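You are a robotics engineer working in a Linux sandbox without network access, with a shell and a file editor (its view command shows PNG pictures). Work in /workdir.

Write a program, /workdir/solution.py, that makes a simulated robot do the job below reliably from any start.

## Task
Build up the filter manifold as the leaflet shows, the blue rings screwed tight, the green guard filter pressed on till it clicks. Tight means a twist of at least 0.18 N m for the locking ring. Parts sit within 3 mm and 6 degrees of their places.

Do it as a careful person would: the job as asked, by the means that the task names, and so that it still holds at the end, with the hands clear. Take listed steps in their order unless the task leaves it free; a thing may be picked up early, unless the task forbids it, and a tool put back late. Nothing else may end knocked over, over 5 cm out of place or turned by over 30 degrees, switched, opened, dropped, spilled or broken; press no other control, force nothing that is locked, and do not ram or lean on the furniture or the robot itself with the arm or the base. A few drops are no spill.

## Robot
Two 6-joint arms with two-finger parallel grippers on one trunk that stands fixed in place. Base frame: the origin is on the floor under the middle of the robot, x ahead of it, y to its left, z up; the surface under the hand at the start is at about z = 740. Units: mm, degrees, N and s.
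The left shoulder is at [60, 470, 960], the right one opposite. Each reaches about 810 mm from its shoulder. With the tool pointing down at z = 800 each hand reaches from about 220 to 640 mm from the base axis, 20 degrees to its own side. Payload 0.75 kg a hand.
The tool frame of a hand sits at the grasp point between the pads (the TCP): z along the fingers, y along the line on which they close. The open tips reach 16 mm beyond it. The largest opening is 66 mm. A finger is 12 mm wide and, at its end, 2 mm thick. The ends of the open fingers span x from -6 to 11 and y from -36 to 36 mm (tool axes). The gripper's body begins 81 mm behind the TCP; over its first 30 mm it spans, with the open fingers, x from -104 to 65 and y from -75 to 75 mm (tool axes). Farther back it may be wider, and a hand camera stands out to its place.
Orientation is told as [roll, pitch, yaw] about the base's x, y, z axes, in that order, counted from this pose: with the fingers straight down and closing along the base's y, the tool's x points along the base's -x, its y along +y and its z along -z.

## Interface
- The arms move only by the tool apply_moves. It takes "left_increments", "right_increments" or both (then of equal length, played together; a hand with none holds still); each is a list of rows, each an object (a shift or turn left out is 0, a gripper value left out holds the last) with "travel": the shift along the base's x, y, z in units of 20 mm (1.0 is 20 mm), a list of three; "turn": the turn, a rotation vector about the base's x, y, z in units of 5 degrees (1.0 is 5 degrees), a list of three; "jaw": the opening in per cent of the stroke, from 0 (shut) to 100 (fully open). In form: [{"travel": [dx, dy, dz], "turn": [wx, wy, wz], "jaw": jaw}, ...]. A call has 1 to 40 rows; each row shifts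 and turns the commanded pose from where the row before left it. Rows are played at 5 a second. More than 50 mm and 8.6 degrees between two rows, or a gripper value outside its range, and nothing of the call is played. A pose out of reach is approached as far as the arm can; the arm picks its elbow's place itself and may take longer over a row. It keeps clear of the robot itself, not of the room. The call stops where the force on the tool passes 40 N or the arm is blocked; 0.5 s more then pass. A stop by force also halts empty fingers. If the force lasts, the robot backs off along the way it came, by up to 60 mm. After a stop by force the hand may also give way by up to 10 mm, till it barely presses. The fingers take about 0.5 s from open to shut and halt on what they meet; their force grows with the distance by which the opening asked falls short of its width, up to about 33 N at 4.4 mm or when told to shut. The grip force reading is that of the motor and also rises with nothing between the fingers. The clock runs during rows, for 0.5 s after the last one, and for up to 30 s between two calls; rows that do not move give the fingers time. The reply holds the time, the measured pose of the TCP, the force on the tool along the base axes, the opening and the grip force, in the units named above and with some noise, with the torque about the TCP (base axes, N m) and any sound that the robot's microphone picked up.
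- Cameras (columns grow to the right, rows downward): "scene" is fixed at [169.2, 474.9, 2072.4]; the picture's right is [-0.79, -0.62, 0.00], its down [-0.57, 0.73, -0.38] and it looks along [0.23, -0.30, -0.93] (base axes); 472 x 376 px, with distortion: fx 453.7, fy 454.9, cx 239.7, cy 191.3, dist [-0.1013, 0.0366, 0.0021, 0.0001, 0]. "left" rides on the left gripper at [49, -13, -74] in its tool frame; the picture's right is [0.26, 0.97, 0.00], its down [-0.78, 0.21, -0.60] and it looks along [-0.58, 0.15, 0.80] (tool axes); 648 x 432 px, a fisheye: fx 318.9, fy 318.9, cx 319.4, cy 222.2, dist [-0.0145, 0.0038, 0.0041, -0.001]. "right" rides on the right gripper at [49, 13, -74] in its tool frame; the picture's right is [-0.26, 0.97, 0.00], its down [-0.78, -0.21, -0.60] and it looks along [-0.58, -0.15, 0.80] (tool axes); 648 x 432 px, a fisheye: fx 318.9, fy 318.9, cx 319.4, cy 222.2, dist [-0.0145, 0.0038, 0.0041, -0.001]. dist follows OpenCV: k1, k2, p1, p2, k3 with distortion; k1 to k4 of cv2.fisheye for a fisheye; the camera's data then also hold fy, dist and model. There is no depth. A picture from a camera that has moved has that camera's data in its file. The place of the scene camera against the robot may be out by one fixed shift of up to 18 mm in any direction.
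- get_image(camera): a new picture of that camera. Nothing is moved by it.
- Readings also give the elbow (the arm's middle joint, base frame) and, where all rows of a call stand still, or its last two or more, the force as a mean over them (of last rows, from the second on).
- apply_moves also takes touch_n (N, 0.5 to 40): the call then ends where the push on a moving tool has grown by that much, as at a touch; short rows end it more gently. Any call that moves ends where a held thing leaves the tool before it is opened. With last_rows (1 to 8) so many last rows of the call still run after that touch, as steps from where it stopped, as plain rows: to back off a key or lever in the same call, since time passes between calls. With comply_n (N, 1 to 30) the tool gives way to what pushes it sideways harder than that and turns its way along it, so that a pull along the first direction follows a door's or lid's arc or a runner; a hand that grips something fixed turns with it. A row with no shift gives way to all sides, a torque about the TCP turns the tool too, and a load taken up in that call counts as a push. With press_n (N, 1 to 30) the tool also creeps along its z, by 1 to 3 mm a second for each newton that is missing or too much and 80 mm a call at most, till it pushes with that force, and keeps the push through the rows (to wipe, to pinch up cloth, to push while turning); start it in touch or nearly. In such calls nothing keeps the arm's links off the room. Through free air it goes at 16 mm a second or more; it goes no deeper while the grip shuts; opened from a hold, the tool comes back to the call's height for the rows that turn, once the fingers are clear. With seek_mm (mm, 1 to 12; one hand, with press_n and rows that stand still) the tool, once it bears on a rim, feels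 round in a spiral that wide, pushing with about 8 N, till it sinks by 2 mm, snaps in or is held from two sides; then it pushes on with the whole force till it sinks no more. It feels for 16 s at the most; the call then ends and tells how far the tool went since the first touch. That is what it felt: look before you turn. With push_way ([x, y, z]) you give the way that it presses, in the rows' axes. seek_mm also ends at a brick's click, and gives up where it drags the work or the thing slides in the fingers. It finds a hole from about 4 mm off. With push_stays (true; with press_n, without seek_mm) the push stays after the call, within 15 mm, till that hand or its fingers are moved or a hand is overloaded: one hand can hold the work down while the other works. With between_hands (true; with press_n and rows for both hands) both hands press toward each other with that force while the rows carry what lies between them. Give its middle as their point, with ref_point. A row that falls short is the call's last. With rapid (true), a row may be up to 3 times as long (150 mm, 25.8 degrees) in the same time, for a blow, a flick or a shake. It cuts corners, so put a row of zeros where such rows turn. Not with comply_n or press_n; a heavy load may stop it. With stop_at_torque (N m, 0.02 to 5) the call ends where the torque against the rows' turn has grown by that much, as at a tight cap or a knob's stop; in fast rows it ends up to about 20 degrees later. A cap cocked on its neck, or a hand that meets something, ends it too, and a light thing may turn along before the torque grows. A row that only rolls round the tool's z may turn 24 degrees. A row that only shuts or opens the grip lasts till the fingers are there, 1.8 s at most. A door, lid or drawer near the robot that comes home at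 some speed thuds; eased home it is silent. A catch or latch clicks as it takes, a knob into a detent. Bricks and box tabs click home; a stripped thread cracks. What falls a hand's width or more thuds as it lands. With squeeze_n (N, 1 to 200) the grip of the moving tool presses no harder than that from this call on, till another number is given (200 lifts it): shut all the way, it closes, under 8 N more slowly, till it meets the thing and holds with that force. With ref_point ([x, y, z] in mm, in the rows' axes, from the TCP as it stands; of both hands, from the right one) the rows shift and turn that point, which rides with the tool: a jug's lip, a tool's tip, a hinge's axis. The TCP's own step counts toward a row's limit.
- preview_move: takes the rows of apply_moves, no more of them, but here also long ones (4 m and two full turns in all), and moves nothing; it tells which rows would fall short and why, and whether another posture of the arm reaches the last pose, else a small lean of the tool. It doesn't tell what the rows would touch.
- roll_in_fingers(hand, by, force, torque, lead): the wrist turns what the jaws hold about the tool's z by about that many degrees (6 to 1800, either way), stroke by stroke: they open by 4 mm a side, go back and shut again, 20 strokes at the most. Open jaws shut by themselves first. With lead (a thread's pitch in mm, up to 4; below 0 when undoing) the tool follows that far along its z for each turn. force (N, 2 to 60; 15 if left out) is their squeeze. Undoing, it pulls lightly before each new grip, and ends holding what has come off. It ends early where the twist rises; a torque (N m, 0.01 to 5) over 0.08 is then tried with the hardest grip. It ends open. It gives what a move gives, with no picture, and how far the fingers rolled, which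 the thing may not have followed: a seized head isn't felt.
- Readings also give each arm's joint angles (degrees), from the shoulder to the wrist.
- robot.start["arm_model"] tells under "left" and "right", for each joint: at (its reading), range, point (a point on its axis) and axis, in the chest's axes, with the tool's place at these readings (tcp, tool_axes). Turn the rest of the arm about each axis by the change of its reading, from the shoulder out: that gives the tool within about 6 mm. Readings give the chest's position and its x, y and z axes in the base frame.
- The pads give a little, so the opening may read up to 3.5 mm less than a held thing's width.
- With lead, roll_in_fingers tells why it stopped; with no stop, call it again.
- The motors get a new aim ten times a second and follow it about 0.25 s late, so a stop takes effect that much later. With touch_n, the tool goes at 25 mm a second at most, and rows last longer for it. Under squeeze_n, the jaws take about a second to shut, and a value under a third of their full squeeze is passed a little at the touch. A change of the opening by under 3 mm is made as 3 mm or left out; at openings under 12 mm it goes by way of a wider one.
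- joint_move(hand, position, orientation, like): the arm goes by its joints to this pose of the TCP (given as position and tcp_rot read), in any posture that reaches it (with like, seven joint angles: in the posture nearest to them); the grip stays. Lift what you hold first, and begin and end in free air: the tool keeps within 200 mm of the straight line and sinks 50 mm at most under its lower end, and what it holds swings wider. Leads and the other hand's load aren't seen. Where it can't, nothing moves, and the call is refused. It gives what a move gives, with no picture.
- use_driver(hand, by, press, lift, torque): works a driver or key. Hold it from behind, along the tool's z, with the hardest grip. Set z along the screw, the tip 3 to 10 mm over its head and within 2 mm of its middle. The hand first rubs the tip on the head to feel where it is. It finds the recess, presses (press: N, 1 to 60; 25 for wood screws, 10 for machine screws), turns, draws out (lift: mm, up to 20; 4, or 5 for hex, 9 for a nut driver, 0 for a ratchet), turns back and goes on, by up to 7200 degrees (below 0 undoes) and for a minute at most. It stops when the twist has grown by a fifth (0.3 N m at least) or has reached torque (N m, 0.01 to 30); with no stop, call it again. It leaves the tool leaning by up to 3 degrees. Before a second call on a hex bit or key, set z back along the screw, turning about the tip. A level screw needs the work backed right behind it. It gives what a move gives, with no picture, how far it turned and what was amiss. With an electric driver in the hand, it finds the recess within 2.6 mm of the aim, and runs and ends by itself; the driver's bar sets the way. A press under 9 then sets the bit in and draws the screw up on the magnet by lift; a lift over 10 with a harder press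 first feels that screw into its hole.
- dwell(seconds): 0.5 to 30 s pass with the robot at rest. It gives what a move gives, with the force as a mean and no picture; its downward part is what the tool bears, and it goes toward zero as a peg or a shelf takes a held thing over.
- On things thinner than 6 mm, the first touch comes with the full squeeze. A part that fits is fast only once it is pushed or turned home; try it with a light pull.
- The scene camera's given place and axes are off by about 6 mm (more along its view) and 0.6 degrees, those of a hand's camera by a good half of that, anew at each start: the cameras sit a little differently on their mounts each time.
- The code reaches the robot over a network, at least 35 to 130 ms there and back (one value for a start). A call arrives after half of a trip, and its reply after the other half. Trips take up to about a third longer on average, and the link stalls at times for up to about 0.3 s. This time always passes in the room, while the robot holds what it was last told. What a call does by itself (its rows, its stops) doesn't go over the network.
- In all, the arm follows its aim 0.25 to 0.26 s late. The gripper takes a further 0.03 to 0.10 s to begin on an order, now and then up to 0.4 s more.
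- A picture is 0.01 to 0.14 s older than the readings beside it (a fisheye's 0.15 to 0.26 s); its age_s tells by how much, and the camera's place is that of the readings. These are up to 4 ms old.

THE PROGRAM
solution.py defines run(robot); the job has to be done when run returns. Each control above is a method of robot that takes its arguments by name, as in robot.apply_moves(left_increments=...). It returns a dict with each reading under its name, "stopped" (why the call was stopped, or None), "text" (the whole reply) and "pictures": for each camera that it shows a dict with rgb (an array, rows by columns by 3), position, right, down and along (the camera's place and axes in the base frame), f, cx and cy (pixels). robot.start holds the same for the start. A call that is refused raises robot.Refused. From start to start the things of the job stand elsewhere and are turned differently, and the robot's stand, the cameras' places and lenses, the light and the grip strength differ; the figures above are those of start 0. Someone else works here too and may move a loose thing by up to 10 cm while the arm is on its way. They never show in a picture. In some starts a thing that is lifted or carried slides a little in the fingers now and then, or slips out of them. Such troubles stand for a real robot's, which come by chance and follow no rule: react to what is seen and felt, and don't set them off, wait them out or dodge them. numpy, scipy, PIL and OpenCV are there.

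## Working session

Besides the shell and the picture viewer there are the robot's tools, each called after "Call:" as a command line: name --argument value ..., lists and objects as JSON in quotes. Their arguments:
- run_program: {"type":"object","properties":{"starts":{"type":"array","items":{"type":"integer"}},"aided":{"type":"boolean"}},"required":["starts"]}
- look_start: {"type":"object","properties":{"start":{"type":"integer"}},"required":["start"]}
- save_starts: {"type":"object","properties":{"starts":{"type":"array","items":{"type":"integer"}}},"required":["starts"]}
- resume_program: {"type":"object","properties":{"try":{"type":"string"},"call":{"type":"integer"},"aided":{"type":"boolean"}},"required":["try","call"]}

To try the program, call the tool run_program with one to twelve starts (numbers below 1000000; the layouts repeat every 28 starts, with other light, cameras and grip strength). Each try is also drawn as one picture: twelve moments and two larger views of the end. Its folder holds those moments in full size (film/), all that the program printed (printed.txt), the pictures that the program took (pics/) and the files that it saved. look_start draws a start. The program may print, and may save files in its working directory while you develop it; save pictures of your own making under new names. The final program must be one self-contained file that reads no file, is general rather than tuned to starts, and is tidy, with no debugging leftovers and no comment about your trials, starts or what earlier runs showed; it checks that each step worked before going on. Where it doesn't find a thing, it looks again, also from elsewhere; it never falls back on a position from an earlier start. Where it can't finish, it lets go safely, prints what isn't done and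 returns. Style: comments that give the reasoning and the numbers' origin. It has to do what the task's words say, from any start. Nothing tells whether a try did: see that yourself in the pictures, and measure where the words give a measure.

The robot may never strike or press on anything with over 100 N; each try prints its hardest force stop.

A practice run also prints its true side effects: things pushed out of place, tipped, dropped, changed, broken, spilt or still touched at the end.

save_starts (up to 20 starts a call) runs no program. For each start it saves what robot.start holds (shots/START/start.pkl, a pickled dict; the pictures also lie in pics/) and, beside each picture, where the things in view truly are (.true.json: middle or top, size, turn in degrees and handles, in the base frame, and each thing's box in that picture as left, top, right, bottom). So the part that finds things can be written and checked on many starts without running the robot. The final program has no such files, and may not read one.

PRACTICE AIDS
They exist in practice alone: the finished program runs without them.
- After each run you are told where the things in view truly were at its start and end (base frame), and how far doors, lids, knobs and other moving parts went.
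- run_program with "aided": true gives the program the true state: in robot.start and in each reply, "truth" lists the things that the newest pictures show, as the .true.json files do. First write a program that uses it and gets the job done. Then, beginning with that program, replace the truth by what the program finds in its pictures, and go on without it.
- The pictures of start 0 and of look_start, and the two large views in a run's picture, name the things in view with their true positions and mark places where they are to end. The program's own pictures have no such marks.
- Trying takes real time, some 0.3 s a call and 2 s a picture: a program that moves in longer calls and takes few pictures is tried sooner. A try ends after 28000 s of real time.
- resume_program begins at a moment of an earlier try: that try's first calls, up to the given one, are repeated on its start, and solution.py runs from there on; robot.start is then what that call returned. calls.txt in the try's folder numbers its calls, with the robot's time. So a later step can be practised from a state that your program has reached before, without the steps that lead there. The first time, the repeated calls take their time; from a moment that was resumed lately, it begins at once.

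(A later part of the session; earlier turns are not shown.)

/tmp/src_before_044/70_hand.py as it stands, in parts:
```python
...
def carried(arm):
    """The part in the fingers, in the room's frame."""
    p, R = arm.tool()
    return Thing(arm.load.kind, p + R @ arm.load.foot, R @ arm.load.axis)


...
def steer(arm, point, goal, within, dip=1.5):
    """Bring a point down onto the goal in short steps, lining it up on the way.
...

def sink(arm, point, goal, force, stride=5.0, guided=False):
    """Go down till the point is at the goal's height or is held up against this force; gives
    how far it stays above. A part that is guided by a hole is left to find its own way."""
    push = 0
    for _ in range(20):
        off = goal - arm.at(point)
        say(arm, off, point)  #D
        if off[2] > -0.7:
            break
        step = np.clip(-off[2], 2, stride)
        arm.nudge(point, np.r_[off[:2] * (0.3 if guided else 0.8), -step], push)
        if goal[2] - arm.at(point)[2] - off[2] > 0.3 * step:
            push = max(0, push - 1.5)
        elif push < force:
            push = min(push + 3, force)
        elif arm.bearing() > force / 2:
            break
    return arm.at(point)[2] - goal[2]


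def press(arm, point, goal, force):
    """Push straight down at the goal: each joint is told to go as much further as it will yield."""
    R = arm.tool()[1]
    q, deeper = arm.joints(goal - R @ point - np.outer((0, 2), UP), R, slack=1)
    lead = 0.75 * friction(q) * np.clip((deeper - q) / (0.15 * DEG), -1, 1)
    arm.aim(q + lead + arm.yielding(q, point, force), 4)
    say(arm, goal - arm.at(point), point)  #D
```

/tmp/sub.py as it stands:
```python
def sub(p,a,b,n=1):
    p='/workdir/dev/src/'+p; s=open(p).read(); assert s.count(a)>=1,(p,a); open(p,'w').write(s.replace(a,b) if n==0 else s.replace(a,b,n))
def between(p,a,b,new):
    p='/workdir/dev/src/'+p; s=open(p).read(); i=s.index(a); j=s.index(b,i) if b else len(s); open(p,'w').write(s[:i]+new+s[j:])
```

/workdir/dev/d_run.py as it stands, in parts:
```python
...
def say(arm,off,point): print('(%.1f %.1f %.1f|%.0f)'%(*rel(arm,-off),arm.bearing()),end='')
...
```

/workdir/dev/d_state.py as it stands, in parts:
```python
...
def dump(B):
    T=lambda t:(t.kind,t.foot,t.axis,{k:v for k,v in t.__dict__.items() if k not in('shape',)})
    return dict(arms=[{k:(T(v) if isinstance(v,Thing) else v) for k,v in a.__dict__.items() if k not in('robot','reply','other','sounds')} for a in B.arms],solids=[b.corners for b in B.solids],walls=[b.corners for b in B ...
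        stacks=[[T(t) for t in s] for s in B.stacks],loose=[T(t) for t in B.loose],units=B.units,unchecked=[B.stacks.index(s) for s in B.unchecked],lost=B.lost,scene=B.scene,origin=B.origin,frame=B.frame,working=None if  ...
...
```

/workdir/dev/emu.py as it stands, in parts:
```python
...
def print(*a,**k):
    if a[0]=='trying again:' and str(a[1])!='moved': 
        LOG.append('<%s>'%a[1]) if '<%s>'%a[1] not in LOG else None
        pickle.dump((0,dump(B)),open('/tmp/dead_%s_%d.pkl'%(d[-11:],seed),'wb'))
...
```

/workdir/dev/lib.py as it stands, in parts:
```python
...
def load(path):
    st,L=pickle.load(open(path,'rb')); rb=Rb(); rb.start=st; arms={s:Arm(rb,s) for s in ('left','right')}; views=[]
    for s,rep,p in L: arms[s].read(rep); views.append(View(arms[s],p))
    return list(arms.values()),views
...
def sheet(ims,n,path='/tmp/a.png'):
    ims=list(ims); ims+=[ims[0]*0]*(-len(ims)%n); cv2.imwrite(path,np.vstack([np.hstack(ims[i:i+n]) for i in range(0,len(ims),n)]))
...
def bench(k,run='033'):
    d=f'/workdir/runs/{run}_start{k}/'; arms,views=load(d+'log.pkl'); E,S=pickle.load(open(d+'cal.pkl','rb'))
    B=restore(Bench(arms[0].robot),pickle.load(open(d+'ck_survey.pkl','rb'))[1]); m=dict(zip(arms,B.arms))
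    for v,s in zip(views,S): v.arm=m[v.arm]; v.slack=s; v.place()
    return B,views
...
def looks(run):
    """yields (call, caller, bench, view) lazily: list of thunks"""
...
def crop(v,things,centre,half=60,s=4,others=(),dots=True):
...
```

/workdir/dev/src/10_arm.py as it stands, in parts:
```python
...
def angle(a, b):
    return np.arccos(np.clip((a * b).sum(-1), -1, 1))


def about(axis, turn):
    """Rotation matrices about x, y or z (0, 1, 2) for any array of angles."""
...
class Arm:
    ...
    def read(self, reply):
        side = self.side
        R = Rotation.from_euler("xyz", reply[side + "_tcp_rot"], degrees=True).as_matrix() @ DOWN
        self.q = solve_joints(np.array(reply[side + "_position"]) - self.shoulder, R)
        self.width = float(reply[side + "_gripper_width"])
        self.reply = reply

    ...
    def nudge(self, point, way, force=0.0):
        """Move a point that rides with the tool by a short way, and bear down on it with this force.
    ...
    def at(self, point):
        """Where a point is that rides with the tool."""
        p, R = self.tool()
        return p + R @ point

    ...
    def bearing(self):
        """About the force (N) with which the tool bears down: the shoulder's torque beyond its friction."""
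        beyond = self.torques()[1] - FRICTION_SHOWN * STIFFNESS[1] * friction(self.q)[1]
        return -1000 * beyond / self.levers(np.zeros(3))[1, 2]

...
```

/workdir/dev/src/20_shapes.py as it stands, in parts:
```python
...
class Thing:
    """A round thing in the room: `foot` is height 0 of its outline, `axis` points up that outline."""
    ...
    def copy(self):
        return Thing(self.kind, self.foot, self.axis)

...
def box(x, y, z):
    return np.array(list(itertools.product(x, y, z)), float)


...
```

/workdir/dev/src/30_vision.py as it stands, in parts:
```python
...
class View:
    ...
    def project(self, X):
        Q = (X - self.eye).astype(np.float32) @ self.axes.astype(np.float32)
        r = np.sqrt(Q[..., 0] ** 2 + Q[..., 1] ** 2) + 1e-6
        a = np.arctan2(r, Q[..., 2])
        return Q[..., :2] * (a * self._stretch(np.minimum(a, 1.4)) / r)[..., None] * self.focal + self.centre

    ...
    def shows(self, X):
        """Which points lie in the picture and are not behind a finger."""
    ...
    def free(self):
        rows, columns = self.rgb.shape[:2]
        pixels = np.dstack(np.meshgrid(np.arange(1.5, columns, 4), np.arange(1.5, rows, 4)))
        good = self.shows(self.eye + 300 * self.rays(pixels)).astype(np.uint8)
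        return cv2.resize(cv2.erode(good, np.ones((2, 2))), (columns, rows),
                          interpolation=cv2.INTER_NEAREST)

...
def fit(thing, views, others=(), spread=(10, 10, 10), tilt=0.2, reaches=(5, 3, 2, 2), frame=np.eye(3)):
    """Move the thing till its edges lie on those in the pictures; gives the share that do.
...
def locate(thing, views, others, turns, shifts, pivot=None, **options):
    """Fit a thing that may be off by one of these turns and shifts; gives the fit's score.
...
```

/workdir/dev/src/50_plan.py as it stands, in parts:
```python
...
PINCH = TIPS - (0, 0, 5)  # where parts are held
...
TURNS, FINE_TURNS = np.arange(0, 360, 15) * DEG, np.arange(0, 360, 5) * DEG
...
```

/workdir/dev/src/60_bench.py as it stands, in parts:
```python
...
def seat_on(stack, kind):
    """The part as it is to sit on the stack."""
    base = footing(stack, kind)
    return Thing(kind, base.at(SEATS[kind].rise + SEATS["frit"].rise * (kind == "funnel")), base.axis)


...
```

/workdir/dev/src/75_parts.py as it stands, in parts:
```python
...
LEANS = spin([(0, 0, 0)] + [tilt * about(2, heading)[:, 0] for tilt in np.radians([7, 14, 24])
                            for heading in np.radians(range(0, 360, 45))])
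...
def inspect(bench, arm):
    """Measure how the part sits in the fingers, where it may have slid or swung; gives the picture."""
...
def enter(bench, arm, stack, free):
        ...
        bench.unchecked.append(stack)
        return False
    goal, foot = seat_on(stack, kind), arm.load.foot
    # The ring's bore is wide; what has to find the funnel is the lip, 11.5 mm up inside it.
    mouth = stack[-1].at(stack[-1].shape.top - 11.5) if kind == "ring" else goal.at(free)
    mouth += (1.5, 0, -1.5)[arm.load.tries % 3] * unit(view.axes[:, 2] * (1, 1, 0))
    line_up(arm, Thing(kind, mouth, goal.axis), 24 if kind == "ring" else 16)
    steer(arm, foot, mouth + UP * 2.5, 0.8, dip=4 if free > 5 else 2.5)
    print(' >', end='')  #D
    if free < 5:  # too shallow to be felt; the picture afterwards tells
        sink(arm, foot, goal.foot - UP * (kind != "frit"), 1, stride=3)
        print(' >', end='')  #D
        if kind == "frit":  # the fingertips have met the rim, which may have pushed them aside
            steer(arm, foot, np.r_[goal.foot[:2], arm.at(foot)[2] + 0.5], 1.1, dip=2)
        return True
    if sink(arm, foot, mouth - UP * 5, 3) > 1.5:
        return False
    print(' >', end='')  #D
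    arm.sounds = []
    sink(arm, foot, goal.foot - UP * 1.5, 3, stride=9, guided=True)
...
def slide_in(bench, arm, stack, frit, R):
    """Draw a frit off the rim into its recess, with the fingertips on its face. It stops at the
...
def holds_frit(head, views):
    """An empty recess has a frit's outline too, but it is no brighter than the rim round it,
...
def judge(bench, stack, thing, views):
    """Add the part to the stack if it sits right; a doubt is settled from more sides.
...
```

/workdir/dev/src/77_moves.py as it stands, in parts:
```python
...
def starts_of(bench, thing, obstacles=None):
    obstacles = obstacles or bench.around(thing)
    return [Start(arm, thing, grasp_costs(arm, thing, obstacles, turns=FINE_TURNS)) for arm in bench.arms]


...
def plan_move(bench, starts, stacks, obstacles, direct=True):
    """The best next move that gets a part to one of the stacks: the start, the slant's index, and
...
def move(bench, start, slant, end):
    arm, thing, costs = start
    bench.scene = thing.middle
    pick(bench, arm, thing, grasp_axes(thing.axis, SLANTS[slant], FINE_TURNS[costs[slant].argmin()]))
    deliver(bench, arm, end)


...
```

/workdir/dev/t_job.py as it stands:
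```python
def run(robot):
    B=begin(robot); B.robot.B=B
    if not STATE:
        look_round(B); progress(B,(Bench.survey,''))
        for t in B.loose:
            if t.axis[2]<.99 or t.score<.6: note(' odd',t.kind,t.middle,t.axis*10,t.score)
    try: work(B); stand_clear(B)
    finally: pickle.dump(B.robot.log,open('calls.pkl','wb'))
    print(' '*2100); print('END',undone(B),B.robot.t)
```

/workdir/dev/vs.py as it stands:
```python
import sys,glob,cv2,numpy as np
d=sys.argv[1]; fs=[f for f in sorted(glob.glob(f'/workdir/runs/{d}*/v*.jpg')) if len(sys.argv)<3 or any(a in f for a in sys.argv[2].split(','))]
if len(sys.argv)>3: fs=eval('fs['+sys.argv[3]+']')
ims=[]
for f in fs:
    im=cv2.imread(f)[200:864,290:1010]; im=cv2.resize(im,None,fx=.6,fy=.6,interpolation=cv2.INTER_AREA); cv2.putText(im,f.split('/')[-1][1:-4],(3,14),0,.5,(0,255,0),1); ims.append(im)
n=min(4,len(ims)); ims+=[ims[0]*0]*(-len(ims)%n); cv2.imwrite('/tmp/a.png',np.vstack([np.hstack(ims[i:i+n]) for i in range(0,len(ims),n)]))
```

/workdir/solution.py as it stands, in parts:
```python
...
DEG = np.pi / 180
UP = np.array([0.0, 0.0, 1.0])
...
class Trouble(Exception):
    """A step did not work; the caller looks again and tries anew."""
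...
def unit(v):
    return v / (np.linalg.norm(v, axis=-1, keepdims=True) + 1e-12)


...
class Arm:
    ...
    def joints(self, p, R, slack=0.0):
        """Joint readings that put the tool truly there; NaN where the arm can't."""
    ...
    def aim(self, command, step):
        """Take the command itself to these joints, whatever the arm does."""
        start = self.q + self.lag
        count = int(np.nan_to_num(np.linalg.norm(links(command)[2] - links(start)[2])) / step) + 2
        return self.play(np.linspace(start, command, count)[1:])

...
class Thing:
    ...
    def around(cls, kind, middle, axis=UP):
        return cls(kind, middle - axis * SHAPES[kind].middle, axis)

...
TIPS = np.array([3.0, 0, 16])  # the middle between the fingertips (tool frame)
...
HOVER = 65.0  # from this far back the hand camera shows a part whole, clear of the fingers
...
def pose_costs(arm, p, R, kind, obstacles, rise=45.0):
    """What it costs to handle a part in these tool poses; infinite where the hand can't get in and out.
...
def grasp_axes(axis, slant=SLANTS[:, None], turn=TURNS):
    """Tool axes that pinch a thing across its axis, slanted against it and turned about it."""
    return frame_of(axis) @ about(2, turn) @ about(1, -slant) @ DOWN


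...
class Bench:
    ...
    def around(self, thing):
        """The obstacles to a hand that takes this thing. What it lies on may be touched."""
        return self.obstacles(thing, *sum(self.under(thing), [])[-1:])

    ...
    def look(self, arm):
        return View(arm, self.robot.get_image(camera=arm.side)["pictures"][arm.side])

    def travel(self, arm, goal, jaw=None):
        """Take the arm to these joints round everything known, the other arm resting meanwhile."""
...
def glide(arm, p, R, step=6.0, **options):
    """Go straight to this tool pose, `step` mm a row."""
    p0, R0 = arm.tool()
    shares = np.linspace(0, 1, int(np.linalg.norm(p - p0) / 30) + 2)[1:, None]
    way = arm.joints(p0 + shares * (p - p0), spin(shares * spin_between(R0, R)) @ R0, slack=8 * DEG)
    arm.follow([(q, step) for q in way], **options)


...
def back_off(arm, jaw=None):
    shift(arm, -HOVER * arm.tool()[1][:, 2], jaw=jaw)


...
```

```bash
cd /workdir/dev; cat > /tmp/e1.py <<'E'
exec(open('/tmp/sub.py').read())
sub('75_parts.py','''        print(' >', end='')  #D
        if kind == "frit":  # the fingertips have met the rim, which may have pushed them aside
            steer(arm, foot, np.r_[goal.foot[:2], arm.at(foot)[2] + 0.5], 1.1, dip=2)
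''','')
between('70_hand.py','def sink(','def press(','''def sink(arm, point, goal, force, stride=5.0, guided=False):
    """Go down till the point is at the goal's height or is held up against this force; gives
    how far it stays above. A part that is guided by a hole is left to find its own way.

    A joint's friction stalls one step or two. After three it is blocked, whatever the force
    reads, and more steps would only wind the arm up to jump aside when it comes free."""
    stalls = 0
    for _ in range(20):
        off = goal - arm.at(point)
        say(arm, off, point)  #D
        if off[2] > -0.7:
            break
        step = np.clip(-off[2], 2, stride)
        arm.nudge(point, np.r_[off[:2] * (0.3 if guided else 0.8), -step], force * (stalls > 0))
        stalls = 0 if goal[2] - arm.at(point)[2] - off[2] > 0.3 * step else stalls + 1
        if stalls > 2 or stalls == 2 and arm.bearing() > force / 2:
            break
    return arm.at(point)[2] - goal[2]


''')
E
python3 /tmp/e1.py; grep -n "sink(" src/*.py; python3 build.py t_job.py
```

```text
src/70_hand.py:61:def sink(arm, point, goal, force, stride=5.0, guided=False):
src/75_parts.py:102:    sink(arm, arm.load.foot, goal.foot - UP * 3, 1)
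src/75_parts.py:159:        sink(arm, foot, goal.foot - UP * (kind != "frit"), 1, stride=3)
src/75_parts.py:161:    if sink(arm, foot, mouth - UP * 5, 3) > 1.5:
src/75_parts.py:165:    sink(arm, foot, goal.foot - UP * 1.5, 3, stride=9, guided=True)
src/75_parts.py:182:    sink(arm, TIPS, top - UP * 2, 1)
src/75_parts.py:200:    sink(arm, TIPS, face - UP * 5, 2, stride=3)
```

```bash
cd /workdir/dev; cat > /tmp/e1.py <<'E'
exec(open('/tmp/sub.py').read())
between('75_parts.py','def slide_in(','def holds_frit(','''def slide_in(bench, stack, frit):
    """Draw a frit off the rim into its recess, with the fingertips on its face. It stops at the
    far wall, so the fingers go 2.5 mm further than needed."""
    face, way = frit.middle + UP * frit.shape.middle, (stack[-1].middle - frit.middle) * (1, 1, 0)
    R = grasp_axes(UP, np.radians([[8], [15], [23], [30]]))
    # The fingers take no more room than on a lid's knob.
    costs = [pose_costs(arm, face - R @ TIPS, R, "lid", bench.around(frit)) for arm in bench.arms]
    side, slant, turn = np.unravel_index(np.argmin(costs), np.shape(costs))
    arm, R = bench.arms[side], R[slant, turn]
    bench.travel(arm, arm.joints(face - R @ TIPS - HOVER * R[:, 2], R, slack=4 * DEG), jaw=14)
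    glide(arm, face + UP * 16 - R @ TIPS, R, step=10, rest=False)
    steer(arm, TIPS, face + UP * 6, 2, dip=5)
    print(' >', end='')  #D
    sink(arm, TIPS, face - UP * 5, 2, stride=3)
    print(' >', end='')  #D
    end = arm.at(TIPS) + way + 2.5 * unit(way)
    for _ in range(10):
        if (end - arm.at(TIPS)) @ way > 0:
            arm.nudge(TIPS, 2.5 * unit(way) - 0.5 * UP, 2)
            say(arm, end - arm.at(TIPS), TIPS)  #D
    arm.aim(arm.q, 8)
    back_off(arm, 66)
    bench.loose.remove(frit)
    if not judge(bench, stack, frit, [bench.look(arm)]):
        raise Trouble("the frit did not slide in")


''')
between('77_moves.py','''    if thing.kind == "frit" and stack in stacks:''','''    move(bench, *plan_move(bench, starts_of(bench, thing), stacks or''','''    if thing.kind == "frit" and stack in stacks:
        return slide_in(bench, stack, thing)
''')
E
python3 /tmp/e1.py; python3 build.py t_job.py; python3 -m pyflakes ../solution.py 2>&1 | head
```

```text
python3.13: No module named pyflakes
```

Call:
run_program --starts '[71,73,74,76,77,79]'

```text
start 71: the program ran to its end; ended at 1520 s after 955 calls; force stops 0; side effects: none; picture: runs/047_start71/film.png
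truly, at the start (base frame, mm): rubber bung middle [397.0, 448.0, 754.0], turned 25.0 degrees; filter head middle [295.0, 393.0, 773.0], turned 73.0 degrees; frit disc middle [264.0, 165.0, 757.0], turned -90.0 degrees; filter funnel middle [338.0, 67.0, 771.0], turned 18.0 degrees; funnel lid middle [287.0, 262.0, 752.0], turned -161.0 degrees; rubber bung middle [604.0, 461.0, 754.0], turned -72.0 degrees; filter head middle [451.0, 197.0, 765.0], turned 77.0 degrees; frit disc middle [264.0, 95.0, 757.0], turned -90.0 degrees; filter funnel middle [409.0, -296.0, 771.0], turned -36.0 degrees; funnel lid middle [279.0, -210.0, 752.0], turned 162.0 degrees; rubber bung middle [395.0, 299.0, 754.0], turned 59.0 degrees; filter head middle [382.0, -105.0, 773.0], turned 141.0 degrees; frit disc middle [264.0, 25.0, 757.0], turned -90.0 degrees; filter funnel middle [468.0, 15.0, 771.0], turned -130.0 degrees; funnel lid middle [265.0, -102.0, 752.0], turned 81.0 degrees; locking ring middle [304.0, 568.0, 748.0], turned -174.0 degrees
truly, at the end (base frame, mm): rubber bung middle [388.0, 96.0, 800.0], turned 0.0 degrees; filter head middle [388.0, 96.0, 817.0], turned -27.0 degrees; filter funnel middle [388.0, 95.0, 881.0], turned -71.0 degrees; funnel lid middle [390.0, 196.0, 916.0], turned -116.0 degrees; rubber bung middle [389.0, 195.0, 800.0], turned -110.0 degrees; filter head middle [389.0, 195.0, 817.0], turned -126.0 degrees; filter funnel middle [390.0, -7.0, 881.0], turned -56.0 degrees; funnel lid middle [388.0, 94.0, 916.0], turned 63.0 degrees; rubber bung middle [389.0, -6.0, 800.0], turned 30.0 degrees; filter head middle [390.0, -6.0, 817.0], turned 81.0 degrees; filter funnel middle [389.0, 195.0, 881.0], turned -88.0 degrees; funnel lid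 middle [390.0, -7.0, 916.0], turned 26.0 degrees; locking ring middle [388.0, 96.0, 850.0], turned 75.0 degrees; locking ring middle [390.0, -6.0, 850.0], turned 28.0 degrees; locking ring middle [389.0, 195.0, 850.0], turned -85.0 degrees; guard filter middle [389.0, -65.0, 812.0], turned -21.0 degrees
-0.1  0.6] deg 0.0 0.54 43
PLACED unit [ 0.3 -0.5 -2.1] deg 1.4 0.73 150 2
 sight unit [ 0.7 -0.2 -2.3] deg 0.6 0.67 299
PLACED lid [0.5 0.3 0.9] deg 3.2 0.63 152 2
== DONE check_stack call 949 t 1500.9 cpu 94
 route [ 0.  0. 40.  0.  0.  0.] cost 40
 sight nipple [0. 0. 0.] deg 0.0 0.00 0
PLACED guard [ 0.  -0.7  2. ] deg 0.9 0.68 239 2
== DONE check_stack call 954 t 1514.0 cpu 94
                                                                                                                                                                                                                                                                                                                                                                                                                                                                                                                                                                                                                                                                                                                                                                                                                                                                                                                                                                                                                                                                                                                                                                                                                                                                                                                                                                                                                                                                                                                                                                                                                                                                                                                                                                             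                                                                                                                                                                                                                                                                                                                                                                                                       
END [] 1519.9

start 73: the program ran to its end; ended at 1596 s after 869 calls; force stops 0; side effects: none; picture: runs/047_start73/film.png
truly, at the start (base frame, mm): rubber bung middle [389.0, 438.0, 754.0], turned 131.0 degrees; filter head middle [450.0, 148.0, 773.0], turned 167.0 degrees; frit disc middle [264.0, 165.0, 757.0], turned -90.0 degrees; filter funnel middle [423.0, 29.0, 771.0], turned 29.0 degrees; funnel lid middle [494.0, -124.0, 752.0], turned -179.0 degrees; rubber bung middle [339.0, 172.0, 754.0], turned -10.0 degrees; filter head middle [420.0, 336.0, 773.0], turned 50.0 degrees; frit disc middle [264.0, 95.0, 757.0], turned -90.0 degrees; filter funnel middle [523.0, -12.0, 771.0], turned -4.0 degrees; funnel lid middle [417.0, -125.0, 752.0], turned 117.0 degrees; rubber bung middle [348.0, 30.0, 754.0], turned 0.0 degrees; filter head middle [542.0, 75.0, 773.0], turned 46.0 degrees; frit disc middle [264.0, 25.0, 757.0], turned -90.0 degrees; filter funnel middle [464.0, -310.0, 771.0], turned -33.0 degrees; funnel lid middle [267.0, -222.0, 752.0], turned -163.0 degrees; locking ring middle [390.0, 540.0, 748.0], turned -93.0 degrees
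truly, at the end (base frame, mm): rubber bung middle [389.0, 195.0, 800.0], turned 120.0 degrees; filter head middle [388.0, 95.0, 817.0], turned 137.0 degrees; frit disc middle [394.0, 194.0, 856.0], turned -52.0 degrees; filter funnel middle [566.0, -203.0, 771.0], turned 34.0 degrees; funnel lid middle [494.0, -124.0, 752.0], turned -179.0 degrees; rubber bung middle [388.0, 95.0, 800.0], turned -75.0 degrees; filter head middle [389.0, 195.0, 817.0], turned 25.0 degrees; frit disc middle [392.0, 194.0, 862.0], turned -80.0 degrees; filter funnel middle [523.0, -12.0, 771.0], turned -4.0 degrees; funnel lid middle [417.0, -125.0, 752.0], turned 117.0 degrees; rubber bung middle [389.0, -4.0, 800.0], turned 55.0 degrees; filter head middle [389.0, -5.0, 817.0], turned 26.0 degrees; frit disc middle [390.0, 195.0, 850.0], turned -81.0 degrees; filter funnel middle [464.0, -310.0, 771.0], turned -33.0 degrees; funnel lid middle [267.0, -222.0, 752.0], turned -163.0 degrees; locking ring middle [390.0, 540.0, 748.0], turned -93.0 degrees
.1  0.2 -0.1] deg 0.0 0.61 145
PLACED head [ 0.8 -0.3  0.5] deg 0.9 0.57 303 2
 sight head [ 0.2  0.1 -0.1] deg 0.6 0.74 297
PLACED frit [0.  0.2 0.3] deg 0.5 0.00 124 2
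== DONE check_stack call 868 t 1587.0 cpu 169
trying again: no hand can take a frit to its place
                                                                                                                                                                                                                                                                                                                                                                                                                                                                                                                                                                                                                                                                                                                                                                                                                                                                                                                                                                                                                                                                                                                                                                                                                                                                                                                                                                                                                                                                                                                                                                                                                                                                                                                                                                                                                                                                                                                                                                                                                                                                                                                                                                                    
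END ['3 frit(s) not fitted', '3 funnel(s) not fitted', '3 ring(s) not fitted', '3 lid(s) not fitted', '3 ring(s) not tight'] 1596.0

start 74: the program ran to its end; ended at 1638 s after 1047 calls; force stops 0; side effects: none; picture: runs/047_start74/film.png
truly, at the start (base frame, mm): rubber bung middle [302.0, 336.0, 754.0], turned 58.0 degrees; filter head middle [469.0, 114.0, 759.0], turned 0.0 degrees; frit disc middle [264.0, 115.0, 757.0], turned -90.0 degrees; filter funnel middle [531.0, -120.0, 771.0], turned -35.0 degrees; funnel lid middle [278.0, -138.0, 752.0], turned -169.0 degrees; rubber bung middle [352.0, -13.0, 754.0], turned 87.0 degrees; filter head middle [555.0, 382.0, 773.0], turned -124.0 degrees; frit disc middle [264.0, 45.0, 757.0], turned -90.0 degrees; filter funnel middle [434.0, -236.0, 771.0], turned -66.0 degrees; funnel lid middle [614.0, -217.0, 752.0], turned -59.0 degrees; rubber bung middle [472.0, 257.0, 754.0], turned -6.0 degrees; filter head middle [454.0, 1.0, 773.0], turned -171.0 degrees; frit disc middle [265.0, -8.0, 754.0], turned -89.0 degrees; filter funnel middle [364.0, -387.0, 771.0], turned -103.0 degrees; funnel lid middle [272.0, -312.0, 752.0], turned 129.0 degrees; locking ring middle [314.0, 225.0, 748.0], turned -48.0 degrees
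truly, at the end (base frame, mm): rubber bung middle [388.0, 45.0, 800.0], turned -30.0 degrees; filter head middle [390.0, -54.0, 817.0], turned 40.0 degrees; filter funnel middle [389.0, 45.0, 881.0], turned -13.0 degrees; funnel lid middle [390.0, -55.0, 916.0], turned 146.0 degrees; rubber bung middle [389.0, -55.0, 800.0], turned 27.0 degrees; filter head middle [389.0, 146.0, 817.0], turned 161.0 degrees; filter funnel middle [390.0, -55.0, 881.0], turned -138.0 degrees; funnel lid middle [389.0, 45.0, 916.0], turned -21.0 degrees; rubber bung middle [389.0, 146.0, 800.0], turned -61.0 degrees; filter head middle [388.0, 45.0, 817.0], turned -160.0 degrees; filter funnel middle [390.0, 146.0, 881.0], turned -8.0 degrees; funnel lid middle [389.0, 146.0, 916.0], turned 49.0 degrees; locking ring middle [388.0, 45.0, 850.0], turned -81.0 degrees; locking ring middle [389.0, 146.0, 850.0], turned -54.0 degrees; locking ring middle [390.0, -54.0, 850.0], turned 98.0 degrees; guard filter middle [389.0, -115.0, 811.0], turned 58.0 degrees
43 24
PLACED unit [-0.7 -1.5  1.1] deg 0.4 0.68 283 2
 sight unit [-0.8 -1.7  0.8] deg 0.3 0.69 320
PLACED lid [-0.  -0.3 -0.5] deg 0.2 0.63 280 2
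== DONE check_stack call 1042 t 1623.0 cpu 113
 route [  0.   0.   0.  -7. -28. 106.] cost 110
 sight nipple [ 0.9 -0.4 -0.1] deg 0.0 0.36 10
PLACED guard [ 0.   0.3 -2.2] deg 1.2 0.63 159 2
== DONE check_stack call 1046 t 1631.2 cpu 114
                                                                                                                                                                                                                                                                                                                                                                                                                                                                                                                                                                                                                                                                                                                                                                                                                                                                                                                                                                                                                                                                                                                                                                                                                                                                                                                                                                                                                                                                                                                                                                                                                                                                                                                                                                                                                                                                                                                                                                                                                                                                                                                                                                                    
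END [] 1637.7

start 76: the program ran to its end; ended at 1648 s after 1027 calls; force stops 0; side effects: none; picture: runs/047_start76/film.png
truly, at the start (base frame, mm): rubber bung middle [401.0, 206.0, 754.0], turned 178.0 degrees; filter head middle [641.0, 527.0, 773.0], turned -44.0 degrees; frit disc middle [314.0, 215.0, 757.0], turned -90.0 degrees; filter funnel middle [343.0, -64.0, 771.0], turned 100.0 degrees; funnel lid middle [596.0, -63.0, 752.0], turned 97.0 degrees; rubber bung middle [417.0, 444.0, 754.0], turned 136.0 degrees; filter head middle [524.0, -59.0, 773.0], turned -179.0 degrees; frit disc middle [314.0, 145.0, 757.0], turned -90.0 degrees; filter funnel middle [405.0, 122.0, 771.0], turned -113.0 degrees; funnel lid middle [536.0, 56.0, 752.0], turned 98.0 degrees; filter head middle [580.0, 136.0, 773.0], turned -177.0 degrees; frit disc middle [314.0, 75.0, 757.0], turned -90.0 degrees; filter funnel middle [469.0, -138.0, 771.0], turned 83.0 degrees; funnel lid middle [285.0, -155.0, 752.0], turned -157.0 degrees; locking ring middle [341.0, 548.0, 748.0], turned 15.0 degrees; locking ring middle [408.0, 348.0, 748.0], turned -126.0 degrees
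truly, at the end (base frame, mm): rubber bung middle [439.0, 145.0, 800.0], turned 169.0 degrees; filter head middle [439.0, 45.0, 817.0], turned -160.0 degrees; filter funnel middle [439.0, 245.0, 881.0], turned 96.0 degrees; funnel lid middle [439.0, 143.0, 916.0], turned 97.0 degrees; rubber bung middle [439.0, 245.0, 800.0], turned 103.0 degrees; filter head middle [438.0, 245.0, 817.0], turned 52.0 degrees; filter funnel middle [439.0, 144.0, 881.0], turned 151.0 degrees; funnel lid middle [439.0, 245.0, 916.0], turned 87.0 degrees; rubber bung middle [439.0, 44.0, 800.0], turned 26.0 degrees; filter head middle [439.0, 145.0, 817.0], turned 152.0 degrees; filter funnel middle [439.0, 44.0, 881.0], turned 14.0 degrees; funnel lid middle [439.0, 45.0, 916.0], turned -116.0 degrees; locking ring middle [439.0, 45.0, 850.0], turned -161.0 degrees; locking ring middle [438.0, 245.0, 850.0], turned -169.0 degrees; locking ring middle [439.0, 145.0, 850.0], turned 177.0 degrees; guard filter middle [439.0, -15.0, 811.0], turned -115.0 degrees
0.74 207 2
 sight unit [ 0.1 -0.3 -0.5] deg 0.5 0.70 241
PLACED lid [ 1.3  0.2 -0.8] deg 0.4 0.75 214 2
== DONE check_stack call 1021 t 1626.3 cpu 92
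 route [  0.   0.   0. -75. -20.  78.] cost 110
 route [-75. -20.  78.   0.   0.   0.] cost 110
 sight nipple [0.6 1.1 0.2] deg 0.0 0.44 17
PLACED guard [ 0.1  0.  -0.2] deg 0.4 0.55 316 2
== DONE check_stack call 1026 t 1642.8 cpu 93
                                                                                                                                                                                                                                                                                                                                                                                                                                                                                                                                                                                                                                                                                                                                                                                                                                                                                                                                                                                                                                                                                                                                                                                                                                                                                                                                                                                                                                                                                                                                                                                                                                                                                                                                                                                                                                                                                                                                                                                                                                                                                                                                                                                    
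END [] 1648.3

start 77: the program ran to its end; ended at 1842 s after 1182 calls; force stops 0; side effects: none; picture: runs/047_start77/film.png
truly, at the start (base frame, mm): rubber bung middle [411.0, 300.0, 754.0], turned -93.0 degrees; filter head middle [348.0, 253.0, 765.0], turned -166.0 degrees; frit disc middle [264.0, 165.0, 757.0], turned -90.0 degrees; filter funnel middle [435.0, 39.0, 771.0], turned 73.0 degrees; funnel lid middle [340.0, 131.0, 752.0], turned 160.0 degrees; rubber bung middle [328.0, 459.0, 754.0], turned -62.0 degrees; filter head middle [564.0, 202.0, 773.0], turned 24.0 degrees; frit disc middle [264.0, 95.0, 757.0], turned -90.0 degrees; filter funnel middle [313.0, -217.0, 771.0], turned -81.0 degrees; funnel lid middle [332.0, -355.0, 752.0], turned 73.0 degrees; rubber bung middle [474.0, 286.0, 754.0], turned -14.0 degrees; filter head middle [301.0, 313.0, 773.0], turned -179.0 degrees; frit disc middle [264.0, 25.0, 757.0], turned -90.0 degrees; filter funnel middle [357.0, -129.0, 771.0], turned -26.0 degrees; funnel lid middle [344.0, 30.0, 752.0], turned -133.0 degrees; locking ring middle [493.0, 526.0, 748.0], turned -29.0 degrees
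truly, at the end (base frame, mm): rubber bung middle [388.0, 196.0, 800.0], turned -120.0 degrees; filter head middle [388.0, -6.0, 817.0], turned 102.0 degrees; filter funnel middle [388.0, 95.0, 881.0], turned 10.0 degrees; funnel lid middle [390.0, 194.0, 916.0], turned 108.0 degrees; rubber bung middle [389.0, -6.0, 800.0], turned 152.0 degrees; filter head middle [388.0, 96.0, 817.0], turned -25.0 degrees; filter funnel middle [390.0, 195.0, 881.0], turned 157.0 degrees; funnel lid middle [388.0, 95.0, 916.0], turned -7.0 degrees; rubber bung middle [388.0, 96.0, 800.0], turned -60.0 degrees; filter head middle [389.0, 195.0, 817.0], turned 114.0 degrees; filter funnel middle [389.0, -6.0, 881.0], turned -75.0 degrees; funnel lid middle [388.0, -6.0, 916.0], turned -74.0 degrees; locking ring middle [388.0, 96.0, 850.0], turned -96.0 degrees; locking ring middle [389.0, 195.0, 850.0], turned -115.0 degrees; locking ring middle [388.0, -6.0, 850.0], turned 153.0 degrees; guard filter middle [389.0, -65.0, 811.0], turned -145.0 degrees
.2] deg 0.0 0.61 24
PLACED unit [ 0.5 -0.6  0.4] deg 1.1 0.71 130 2
 sight unit [ 0.9  0.3 -0.7] deg 0.4 0.69 228
PLACED lid [ 1.5 -0.5 -0.2] deg 0.3 0.75 310 2
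== DONE check_stack call 1176 t 1821.1 cpu 134
 route [ 0. -0.  0.  0. -0. 40.] cost 40
 sight nipple [0. 0. 0.] deg 0.0 0.00 0
PLACED guard [-0.3 -0.2  0.8] deg 0.8 0.79 236 2
== DONE check_stack call 1181 t 1835.3 cpu 135
                                                                                                                                                                                                                                                                                                                                                                                                                                                                                                                                                                                                                                                                                                                                                                                                                                                                                                                                                                                                                                                                                                                                                                                                                                                                                                                                                                                                                                                                                                                                                                                                                                                                                                                                                                                                                                                                                                                                                                                                                                                                                                                                                                                    
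END [] 1841.6

start 79: the program ran to its end; ended at 1743 s after 1128 calls; force stops 0; side effects: none; picture: runs/047_start79/film.png
truly, at the start (base frame, mm): rubber bung middle [380.0, 208.0, 754.0], turned 91.0 degrees; filter head middle [545.0, 446.0, 773.0], turned 13.0 degrees; frit disc middle [314.0, 215.0, 757.0], turned -90.0 degrees; filter funnel middle [577.0, 14.0, 771.0], turned -124.0 degrees; funnel lid middle [642.0, -224.0, 752.0], turned -124.0 degrees; rubber bung middle [434.0, 493.0, 754.0], turned -171.0 degrees; filter head middle [665.0, 230.0, 773.0], turned -167.0 degrees; frit disc middle [314.0, 145.0, 757.0], turned -90.0 degrees; filter funnel middle [629.0, 111.0, 771.0], turned -149.0 degrees; funnel lid middle [275.0, -169.0, 752.0], turned 126.0 degrees; rubber bung middle [623.0, 401.0, 754.0], turned -147.0 degrees; filter head middle [471.0, 206.0, 773.0], turned 134.0 degrees; frit disc middle [314.0, 75.0, 757.0], turned -90.0 degrees; filter funnel middle [482.0, 62.0, 771.0], turned 171.0 degrees; funnel lid middle [497.0, -60.0, 752.0], turned 171.0 degrees; locking ring middle [323.0, 509.0, 748.0], turned 77.0 degrees
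truly, at the end (base frame, mm): rubber bung middle [438.0, 44.0, 800.0], turned 60.0 degrees; filter head middle [438.0, 246.0, 817.0], turned -47.0 degrees; filter funnel middle [438.0, 144.0, 881.0], turned -93.0 degrees; funnel lid middle [439.0, 44.0, 916.0], turned -99.0 degrees; rubber bung middle [439.0, 246.0, 800.0], turned 150.0 degrees; filter head middle [438.0, 144.0, 817.0], turned 166.0 degrees; filter funnel middle [439.0, 44.0, 881.0], turned 134.0 degrees; funnel lid middle [438.0, 143.0, 916.0], turned -175.0 degrees; rubber bung middle [438.0, 145.0, 800.0], turned -180.0 degrees; filter head middle [438.0, 44.0, 817.0], turned -45.0 degrees; filter funnel middle [439.0, 246.0, 881.0], turned 89.0 degrees; funnel lid middle [438.0, 246.0, 916.0], turned 156.0 degrees; locking ring middle [438.0, 44.0, 850.0], turned 106.0 degrees; locking ring middle [438.0, 246.0, 850.0], turned 121.0 degrees; locking ring middle [438.0, 144.0, 850.0], turned 76.0 degrees; guard filter middle [439.0, -15.0, 811.0], turned -53.0 degrees
9] deg 0.0 0.61 23
PLACED unit [-0.5  0.3  1.7] deg 0.4 0.69 203 2
 sight unit [-0.5 -0.2  1.4] deg 0.9 0.69 230
PLACED lid [-0.1 -0.8 -0.9] deg 1.1 0.72 274 2
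== DONE check_stack call 1122 t 1725.2 cpu 130
 route [0. 0. 0. 0. 0. 0.] cost 35
 sight nipple [-0.6  1.1  0.6] deg 0.0 0.53 13
PLACED guard [-0.2 -0.3  1.1] deg 0.3 0.77 280 2
== DONE check_stack call 1127 t 1737.0 cpu 130
                                                                                                                                                                                                                                                                                                                                                                                                                                                                                                                                                                                                                                                                                                                                                                                                                                                                                                                                                                                                                                                                                                                                                                                                                                                                                                                                                                                                                                                                                                                                                                                                                                                                                                                                                                                                                                                                                                                                                                                                                                                                                                                                                                                    
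END [] 1742.5
```

```bash
cd /workdir/dev; cat sm.py | head -20; python3 sm.py 047 | cut -c1-260; n=$(grep -n -m1 "PLAN frit" ../runs/047_start73/printed.txt | cut -d: -f1); sed -n "$n,$((n+70))p" ../runs/047_start73/printed.txt | sed 's/([^()]*)//g' | grep -v "route\|sight cup\|PLACED bung\|sight bung\|PLACED head" | cut -c1-160;  python3 vs.py 047_start73 frit_placed 0:8 && echo ok
```

```text
import sys,glob,re
for d in sorted(glob.glob(f'/workdir/runs/{sys.argv[1]}*')):
    out=[]; t0=0
    for l in open(d+'/printed.txt'):
        if m:=re.search(r'== DONE (\w+) ?(\w*) call (\d+) t (\S+)',l):
            t=float(m[4]); out.append('%s:%.0f'%((m[2] if m[1]=='fetch' else m[1])[:4],t-t0)+('@'+m[3] if out and out[-1][0]=='<' or m[1]=='survey' else '')); t0=t
        elif m:=re.search(r'trying again: (.*)',l): out.append('<'+m[1].replace('the ','')[:42]+'>')
        elif m:=re.search(r'^GONE (\S+)',l): out.append('g'+m[1][:-1])
        elif m:=re.search(r'^(HUNT.*|hunted .*\w.*|END.*|\w*Error.*)',l): out.append(m[1].replace("'",''))
    print(d[-7:],*out); print()
start71 surv:94@51 guar:60 bung:48 bung:48 bung:41 head:40 head:36 head:43 head:36 frit:44 frit:31 frit:34 funn:40 funn:38 funn:34 ring:34 g3.8 run_:100 tigh:75 ring:45 g4.3 run_:129 tigh:81 ring:40 g4.1 run_:126 tigh:68 lid:36 lid:36 lid:36 chec:6 chec:7 chec

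start73 surv:96@51 make:45 guar:39 bung:51 bung:50 bung:58 head:35 head:32 head:32 <frit does not sit right> chec:50@331 chec:15 HUNT [frit] hunt:10 <frit does not sit right> chec:52@379 chec:7 HUNT [frit] hunt:140 <frit does not sit right> chec:61@495 chec:6 

start74 surv:94@51 make:58 guar:36 bung:47 bung:46 bung:44 head:34 head:36 <head did not stay where it was put> HUNT [head] hunt:62 head:43 frit:30 frit:42 frit:26 funn:28 funn:36 funn:40 ring:41 g2.3 g4.2 run_:158 tigh:65 ring:35 g3.2 run_:118 tigh:74 <ring d

start76 surv:97@51 make:50 guar:46 bung:51 bung:41 bung:49 head:34 head:36 head:45 head:54 frit:34 frit:49 frit:31 funn:32 funn:40 funn:40 ring:37 g4.0 run_:102 tigh:71 ring:37 g3.4 run_:119 tigh:81 ring:43 g5.0 run_:164 tigh:68 <lid is not where it was> HUNT 

start77 surv:93@51 make:48 make:42 guar:38 bung:50 bung:42 bung:55 head:35 head:32 <head slipped out of fingers> chec:28@313 chec:6 HUNT [head] hunt:115 head:45 head:41 <head did not go home> carr:53@465 <frit does not sit right> take:60@506 frit:28 frit:38 fu

start79 surv:93@51 make:49 <head slipped out of fingers> HUNT [head] hunt:36 make:51 guar:38 bung:47 bung:45 bung:52 head:32 head:39 head:50 head:38 frit:28 frit:27 frit:30 funn:29 funn:32 funn:42 ring:37 g3.9 run_:104 tigh:72 ring:38 g3.1 run_:116 tigh:77 <ri

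PLAN frit left [265.7  25.2 757. ] slant 0 cost 5.4 [386.9 197.1 739.8]
hover [-0.   0.5 -1. ] deg 0.6 0.54
shut [ 0.6 -1.7  1. ] 34.30
inspect [0.1 1.  0.6] deg 2.1 0.68 w 34.30
inspect [ 0.1  0.8 -1.2] deg 8.1 0.76 w 34.30
 sight head [-0.  -0.   0.3] deg 0.2 0.67 125
 > sight head [-0.2 -0.2 -0.4] deg 0.9 0.77 123
PLACED frit [ 2.4 -1.5  2.4] deg 8.6 0.74 81 1
 sight head [-0.5  0.   1.6] deg 0.9 0.74 282
PLACED frit [ 2.6 -1.4  1.6] deg 6.9 0.00 164 2
 sight head [ 0.1 -0.2 -0.4] deg 0.9 0.68 435
PLACED frit [ 2.8 -1.6  1.4] deg 6.5 0.00 241 3
trying again: the frit does not sit right
 sight head [0.6 0.7 1. ] deg 1.3 0.46 347
PLACED frit [ 2.3  0.9 -1.3] deg 10.2 0.00 97 2
== DONE check_stack call 331 t 487.9 cpu 50
 sight head [-0.1  0.  -0.2] deg 0.7 0.56 304
PLACED frit [ 2.8 -1.5  2. ] deg 7.4 0.73 146 2
 sight head [ 0.1  0.1 -0.1] deg 0.8 0.60 281
PLACED frit [ 2.7 -1.5  2.1] deg 7.5 0.72 148 2
 sight head [-0.4 -0.  -0.1] deg 0.9 0.63 426
PLACED frit [ 2.4 -1.6  2.2] deg 7.6 0.70 231 3
 sight head [0.1 0.1 0. ] deg 1.1 0.66 574
PLACED frit [ 2.5 -1.5  2.2] deg 7.9 0.00 319 4
== DONE check_stack call 339 t 502.5 cpu 52
HUNT [frit]
hunted []
== DONE hunt call 345 t 512.0 cpu 53
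PLAN frit left [263.6 165.8 757. ] slant 0 cost 5.5 [387.9 197.4 740.1]
hover [-0.7 -0.3 -0.7] deg 0.9 0.61
shut [ 0.3 -0.2  0. ] 34.60
inspect [ 0.7  1.  -0.4] deg 0.8 0.76 w 34.60
inspect [ 0.2  1.  -0. ] deg 0.4 0.69 w 34.60
 sight head [ 0.6 -0.  -0.6] deg 0.6 0.73 122
 > sight head [ 0.5 -0.8 -1. ] deg 0.9 0.79 130
PLACED frit [ 0.9 -2.3  6.3] deg 3.2 0.74 79 1
 sight head [-0.8  0.7  1.9] deg 1.0 0.75 274
PLACED frit [ 1.2 -2.4  5.9] deg 3.4 0.00 170 2
 sight head [-0.1  0.  -0.3] deg 0.9 0.75 406
PLACED frit [ 0.9 -2.4  6.5] deg 1.2 0.00 257 3
trying again: the frit does not sit right
 sight head [-0.8 -1.  -0.1] deg 0.4 0.64 316
PLACED frit [ 0.   0.3 -0.2] deg 1.9 0.00 125 2
== DONE check_stack call 379 t 564.1 cpu 56
ok
```

View /tmp/a.png

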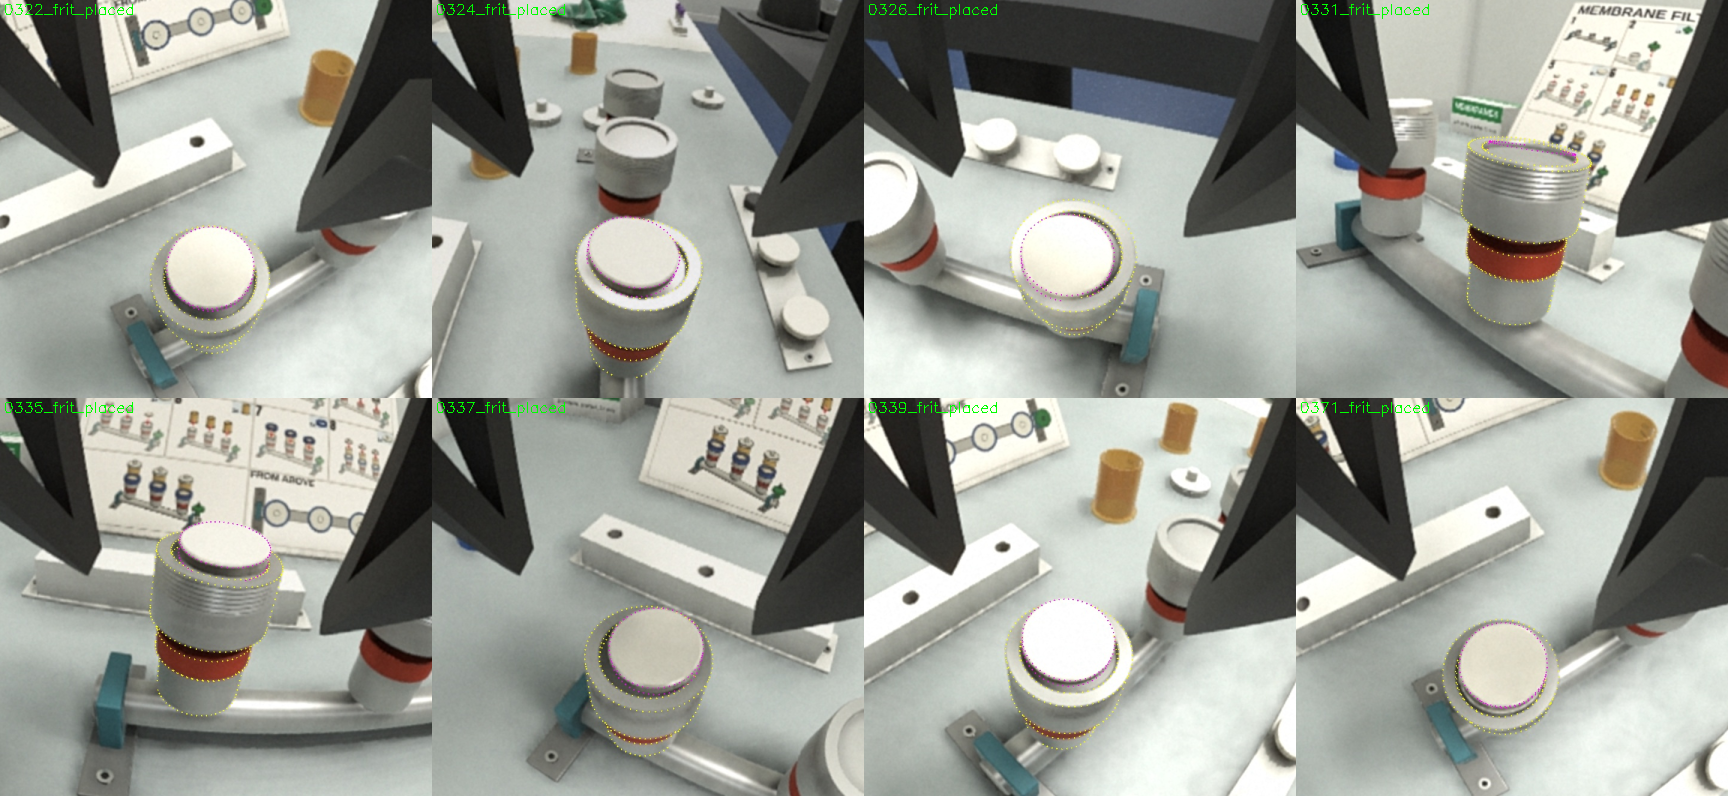

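```bash
cd /workdir/dev; cat > /tmp/t9.py <<'E'
exec(open('/workdir/dev/lib.py').read())
rows=[]; circle=about(2,TURNS)[...,0]
for d in sorted(glob.glob('/workdir/runs/04[3-7]_*')):
    run=os.path.basename(d)
    for n,c,D,get in looks(run):
        if c not in('mount','view_from','slide_in') or not D['stacks']: continue
        S=[[t[0] for t in s] for s in D['stacks'][:3]]
        if not any(s[-1] in('head','frit') for s in S) and c!='mount': continue
        if any(s[-1] in('funnel','ring','unit','lid') for s in S): continue
        B,arm,v=get()
        for i,st in enumerate(B.stacks[:3]):
            base=st[2] if len(st)>2 else seat_on(st,'head') if len(st)==2 and c=='mount' else None
            if base is None: continue
            top=base.at(66); way=unit(top-v.eye)
            if np.linalg.norm(top-v.eye)>200 or way@v.axes[:,2]<0.9 or v.shows(top+22*circle).mean()<.7: continue
            h=base.copy()
            if locate(h,[v],(),LEANS[:1],box(*[np.arange(-3,3.1)]*2,(-1.5,0,1.5)),spread=(1.5,1.5,.7),tilt=.01)<.45: continue
            def col(r,z=0):
                X=h.at(66+z)+r*circle; X=X[v.shows(X)]; u=np.int32(v.project(X).round()); return v.smooth[u[:,1],u[:,0]].astype(float)
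            f=Thing('frit',h.at(62.5),h.axis); fit(f,[v],[h],spread=(1,1,.3),tilt=.01)
            rows.append(dict(run=run,n=n,c=c,stack=i,known=len(st),mid=col(11),rim=col(22.3),sc=f.score,ang=angle(way,-UP)/DEG,im=crop(v,[],h.at(66),45,1.2,dots=False)))
pickle.dump(rows,open('/tmp/fr.pkl','wb')); print(len(rows))
E
timeout 550 python3 /tmp/t9.py;  cat > /tmp/t8.py <<'E'
exec(open('/workdir/dev/lib.py').read())
ims=[]
for run,calls in (('047_start73',range(300,322)),('045_start63',range(366,412)),('047_start77',range(465,490))):
  for n,c,D,get in looks(run):
    if n in calls and c=='inspect':
        B,arm,v=get()
        if arm.load.kind!='frit': continue
        B.look=lambda a:v; inspect(B,arm); t=carried(arm); print(run,n,arm.load.at(6.5)-PINCH,arm.load.axis,np.degrees(angle(t.axis,UP)))
        ims.append(crop(v,[t],t.middle,75,2.7))
sheet(ims,4)
E
python3 /tmp/t8.py
```

```text
222
047_start73 309 [0.05 0.97 0.6 ] [ 0.04  0.01 -1.  ] 3.2440236912474245
047_start73 311 [ 0.14  0.82 -1.15] [-0.1   0.01 -0.99] 8.327726363500068
045_start63 374 [-0.44 -0.02 -0.68] [-0.1 -0.  -1. ] 4.729050672631715
045_start63 376 [-0.94  0.3  -1.19] [-0.08  0.01 -1.  ] 0.703210622458923
045_start63 400 [1.31 0.02 0.59] [-0.29  0.   -0.96] 2.41050676894162
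045_start63 402 [1.43 0.06 0.56] [-0.3   0.01 -0.95] 1.3850804047259786
047_start77 473 [ 0.43 -0.19 -2.79] [-0.09 -0.01 -1.  ] 3.967908595794802
047_start77 475 [ 0.25  0.02 -2.51] [-0.11 -0.02 -0.99] 2.093385315267083
```

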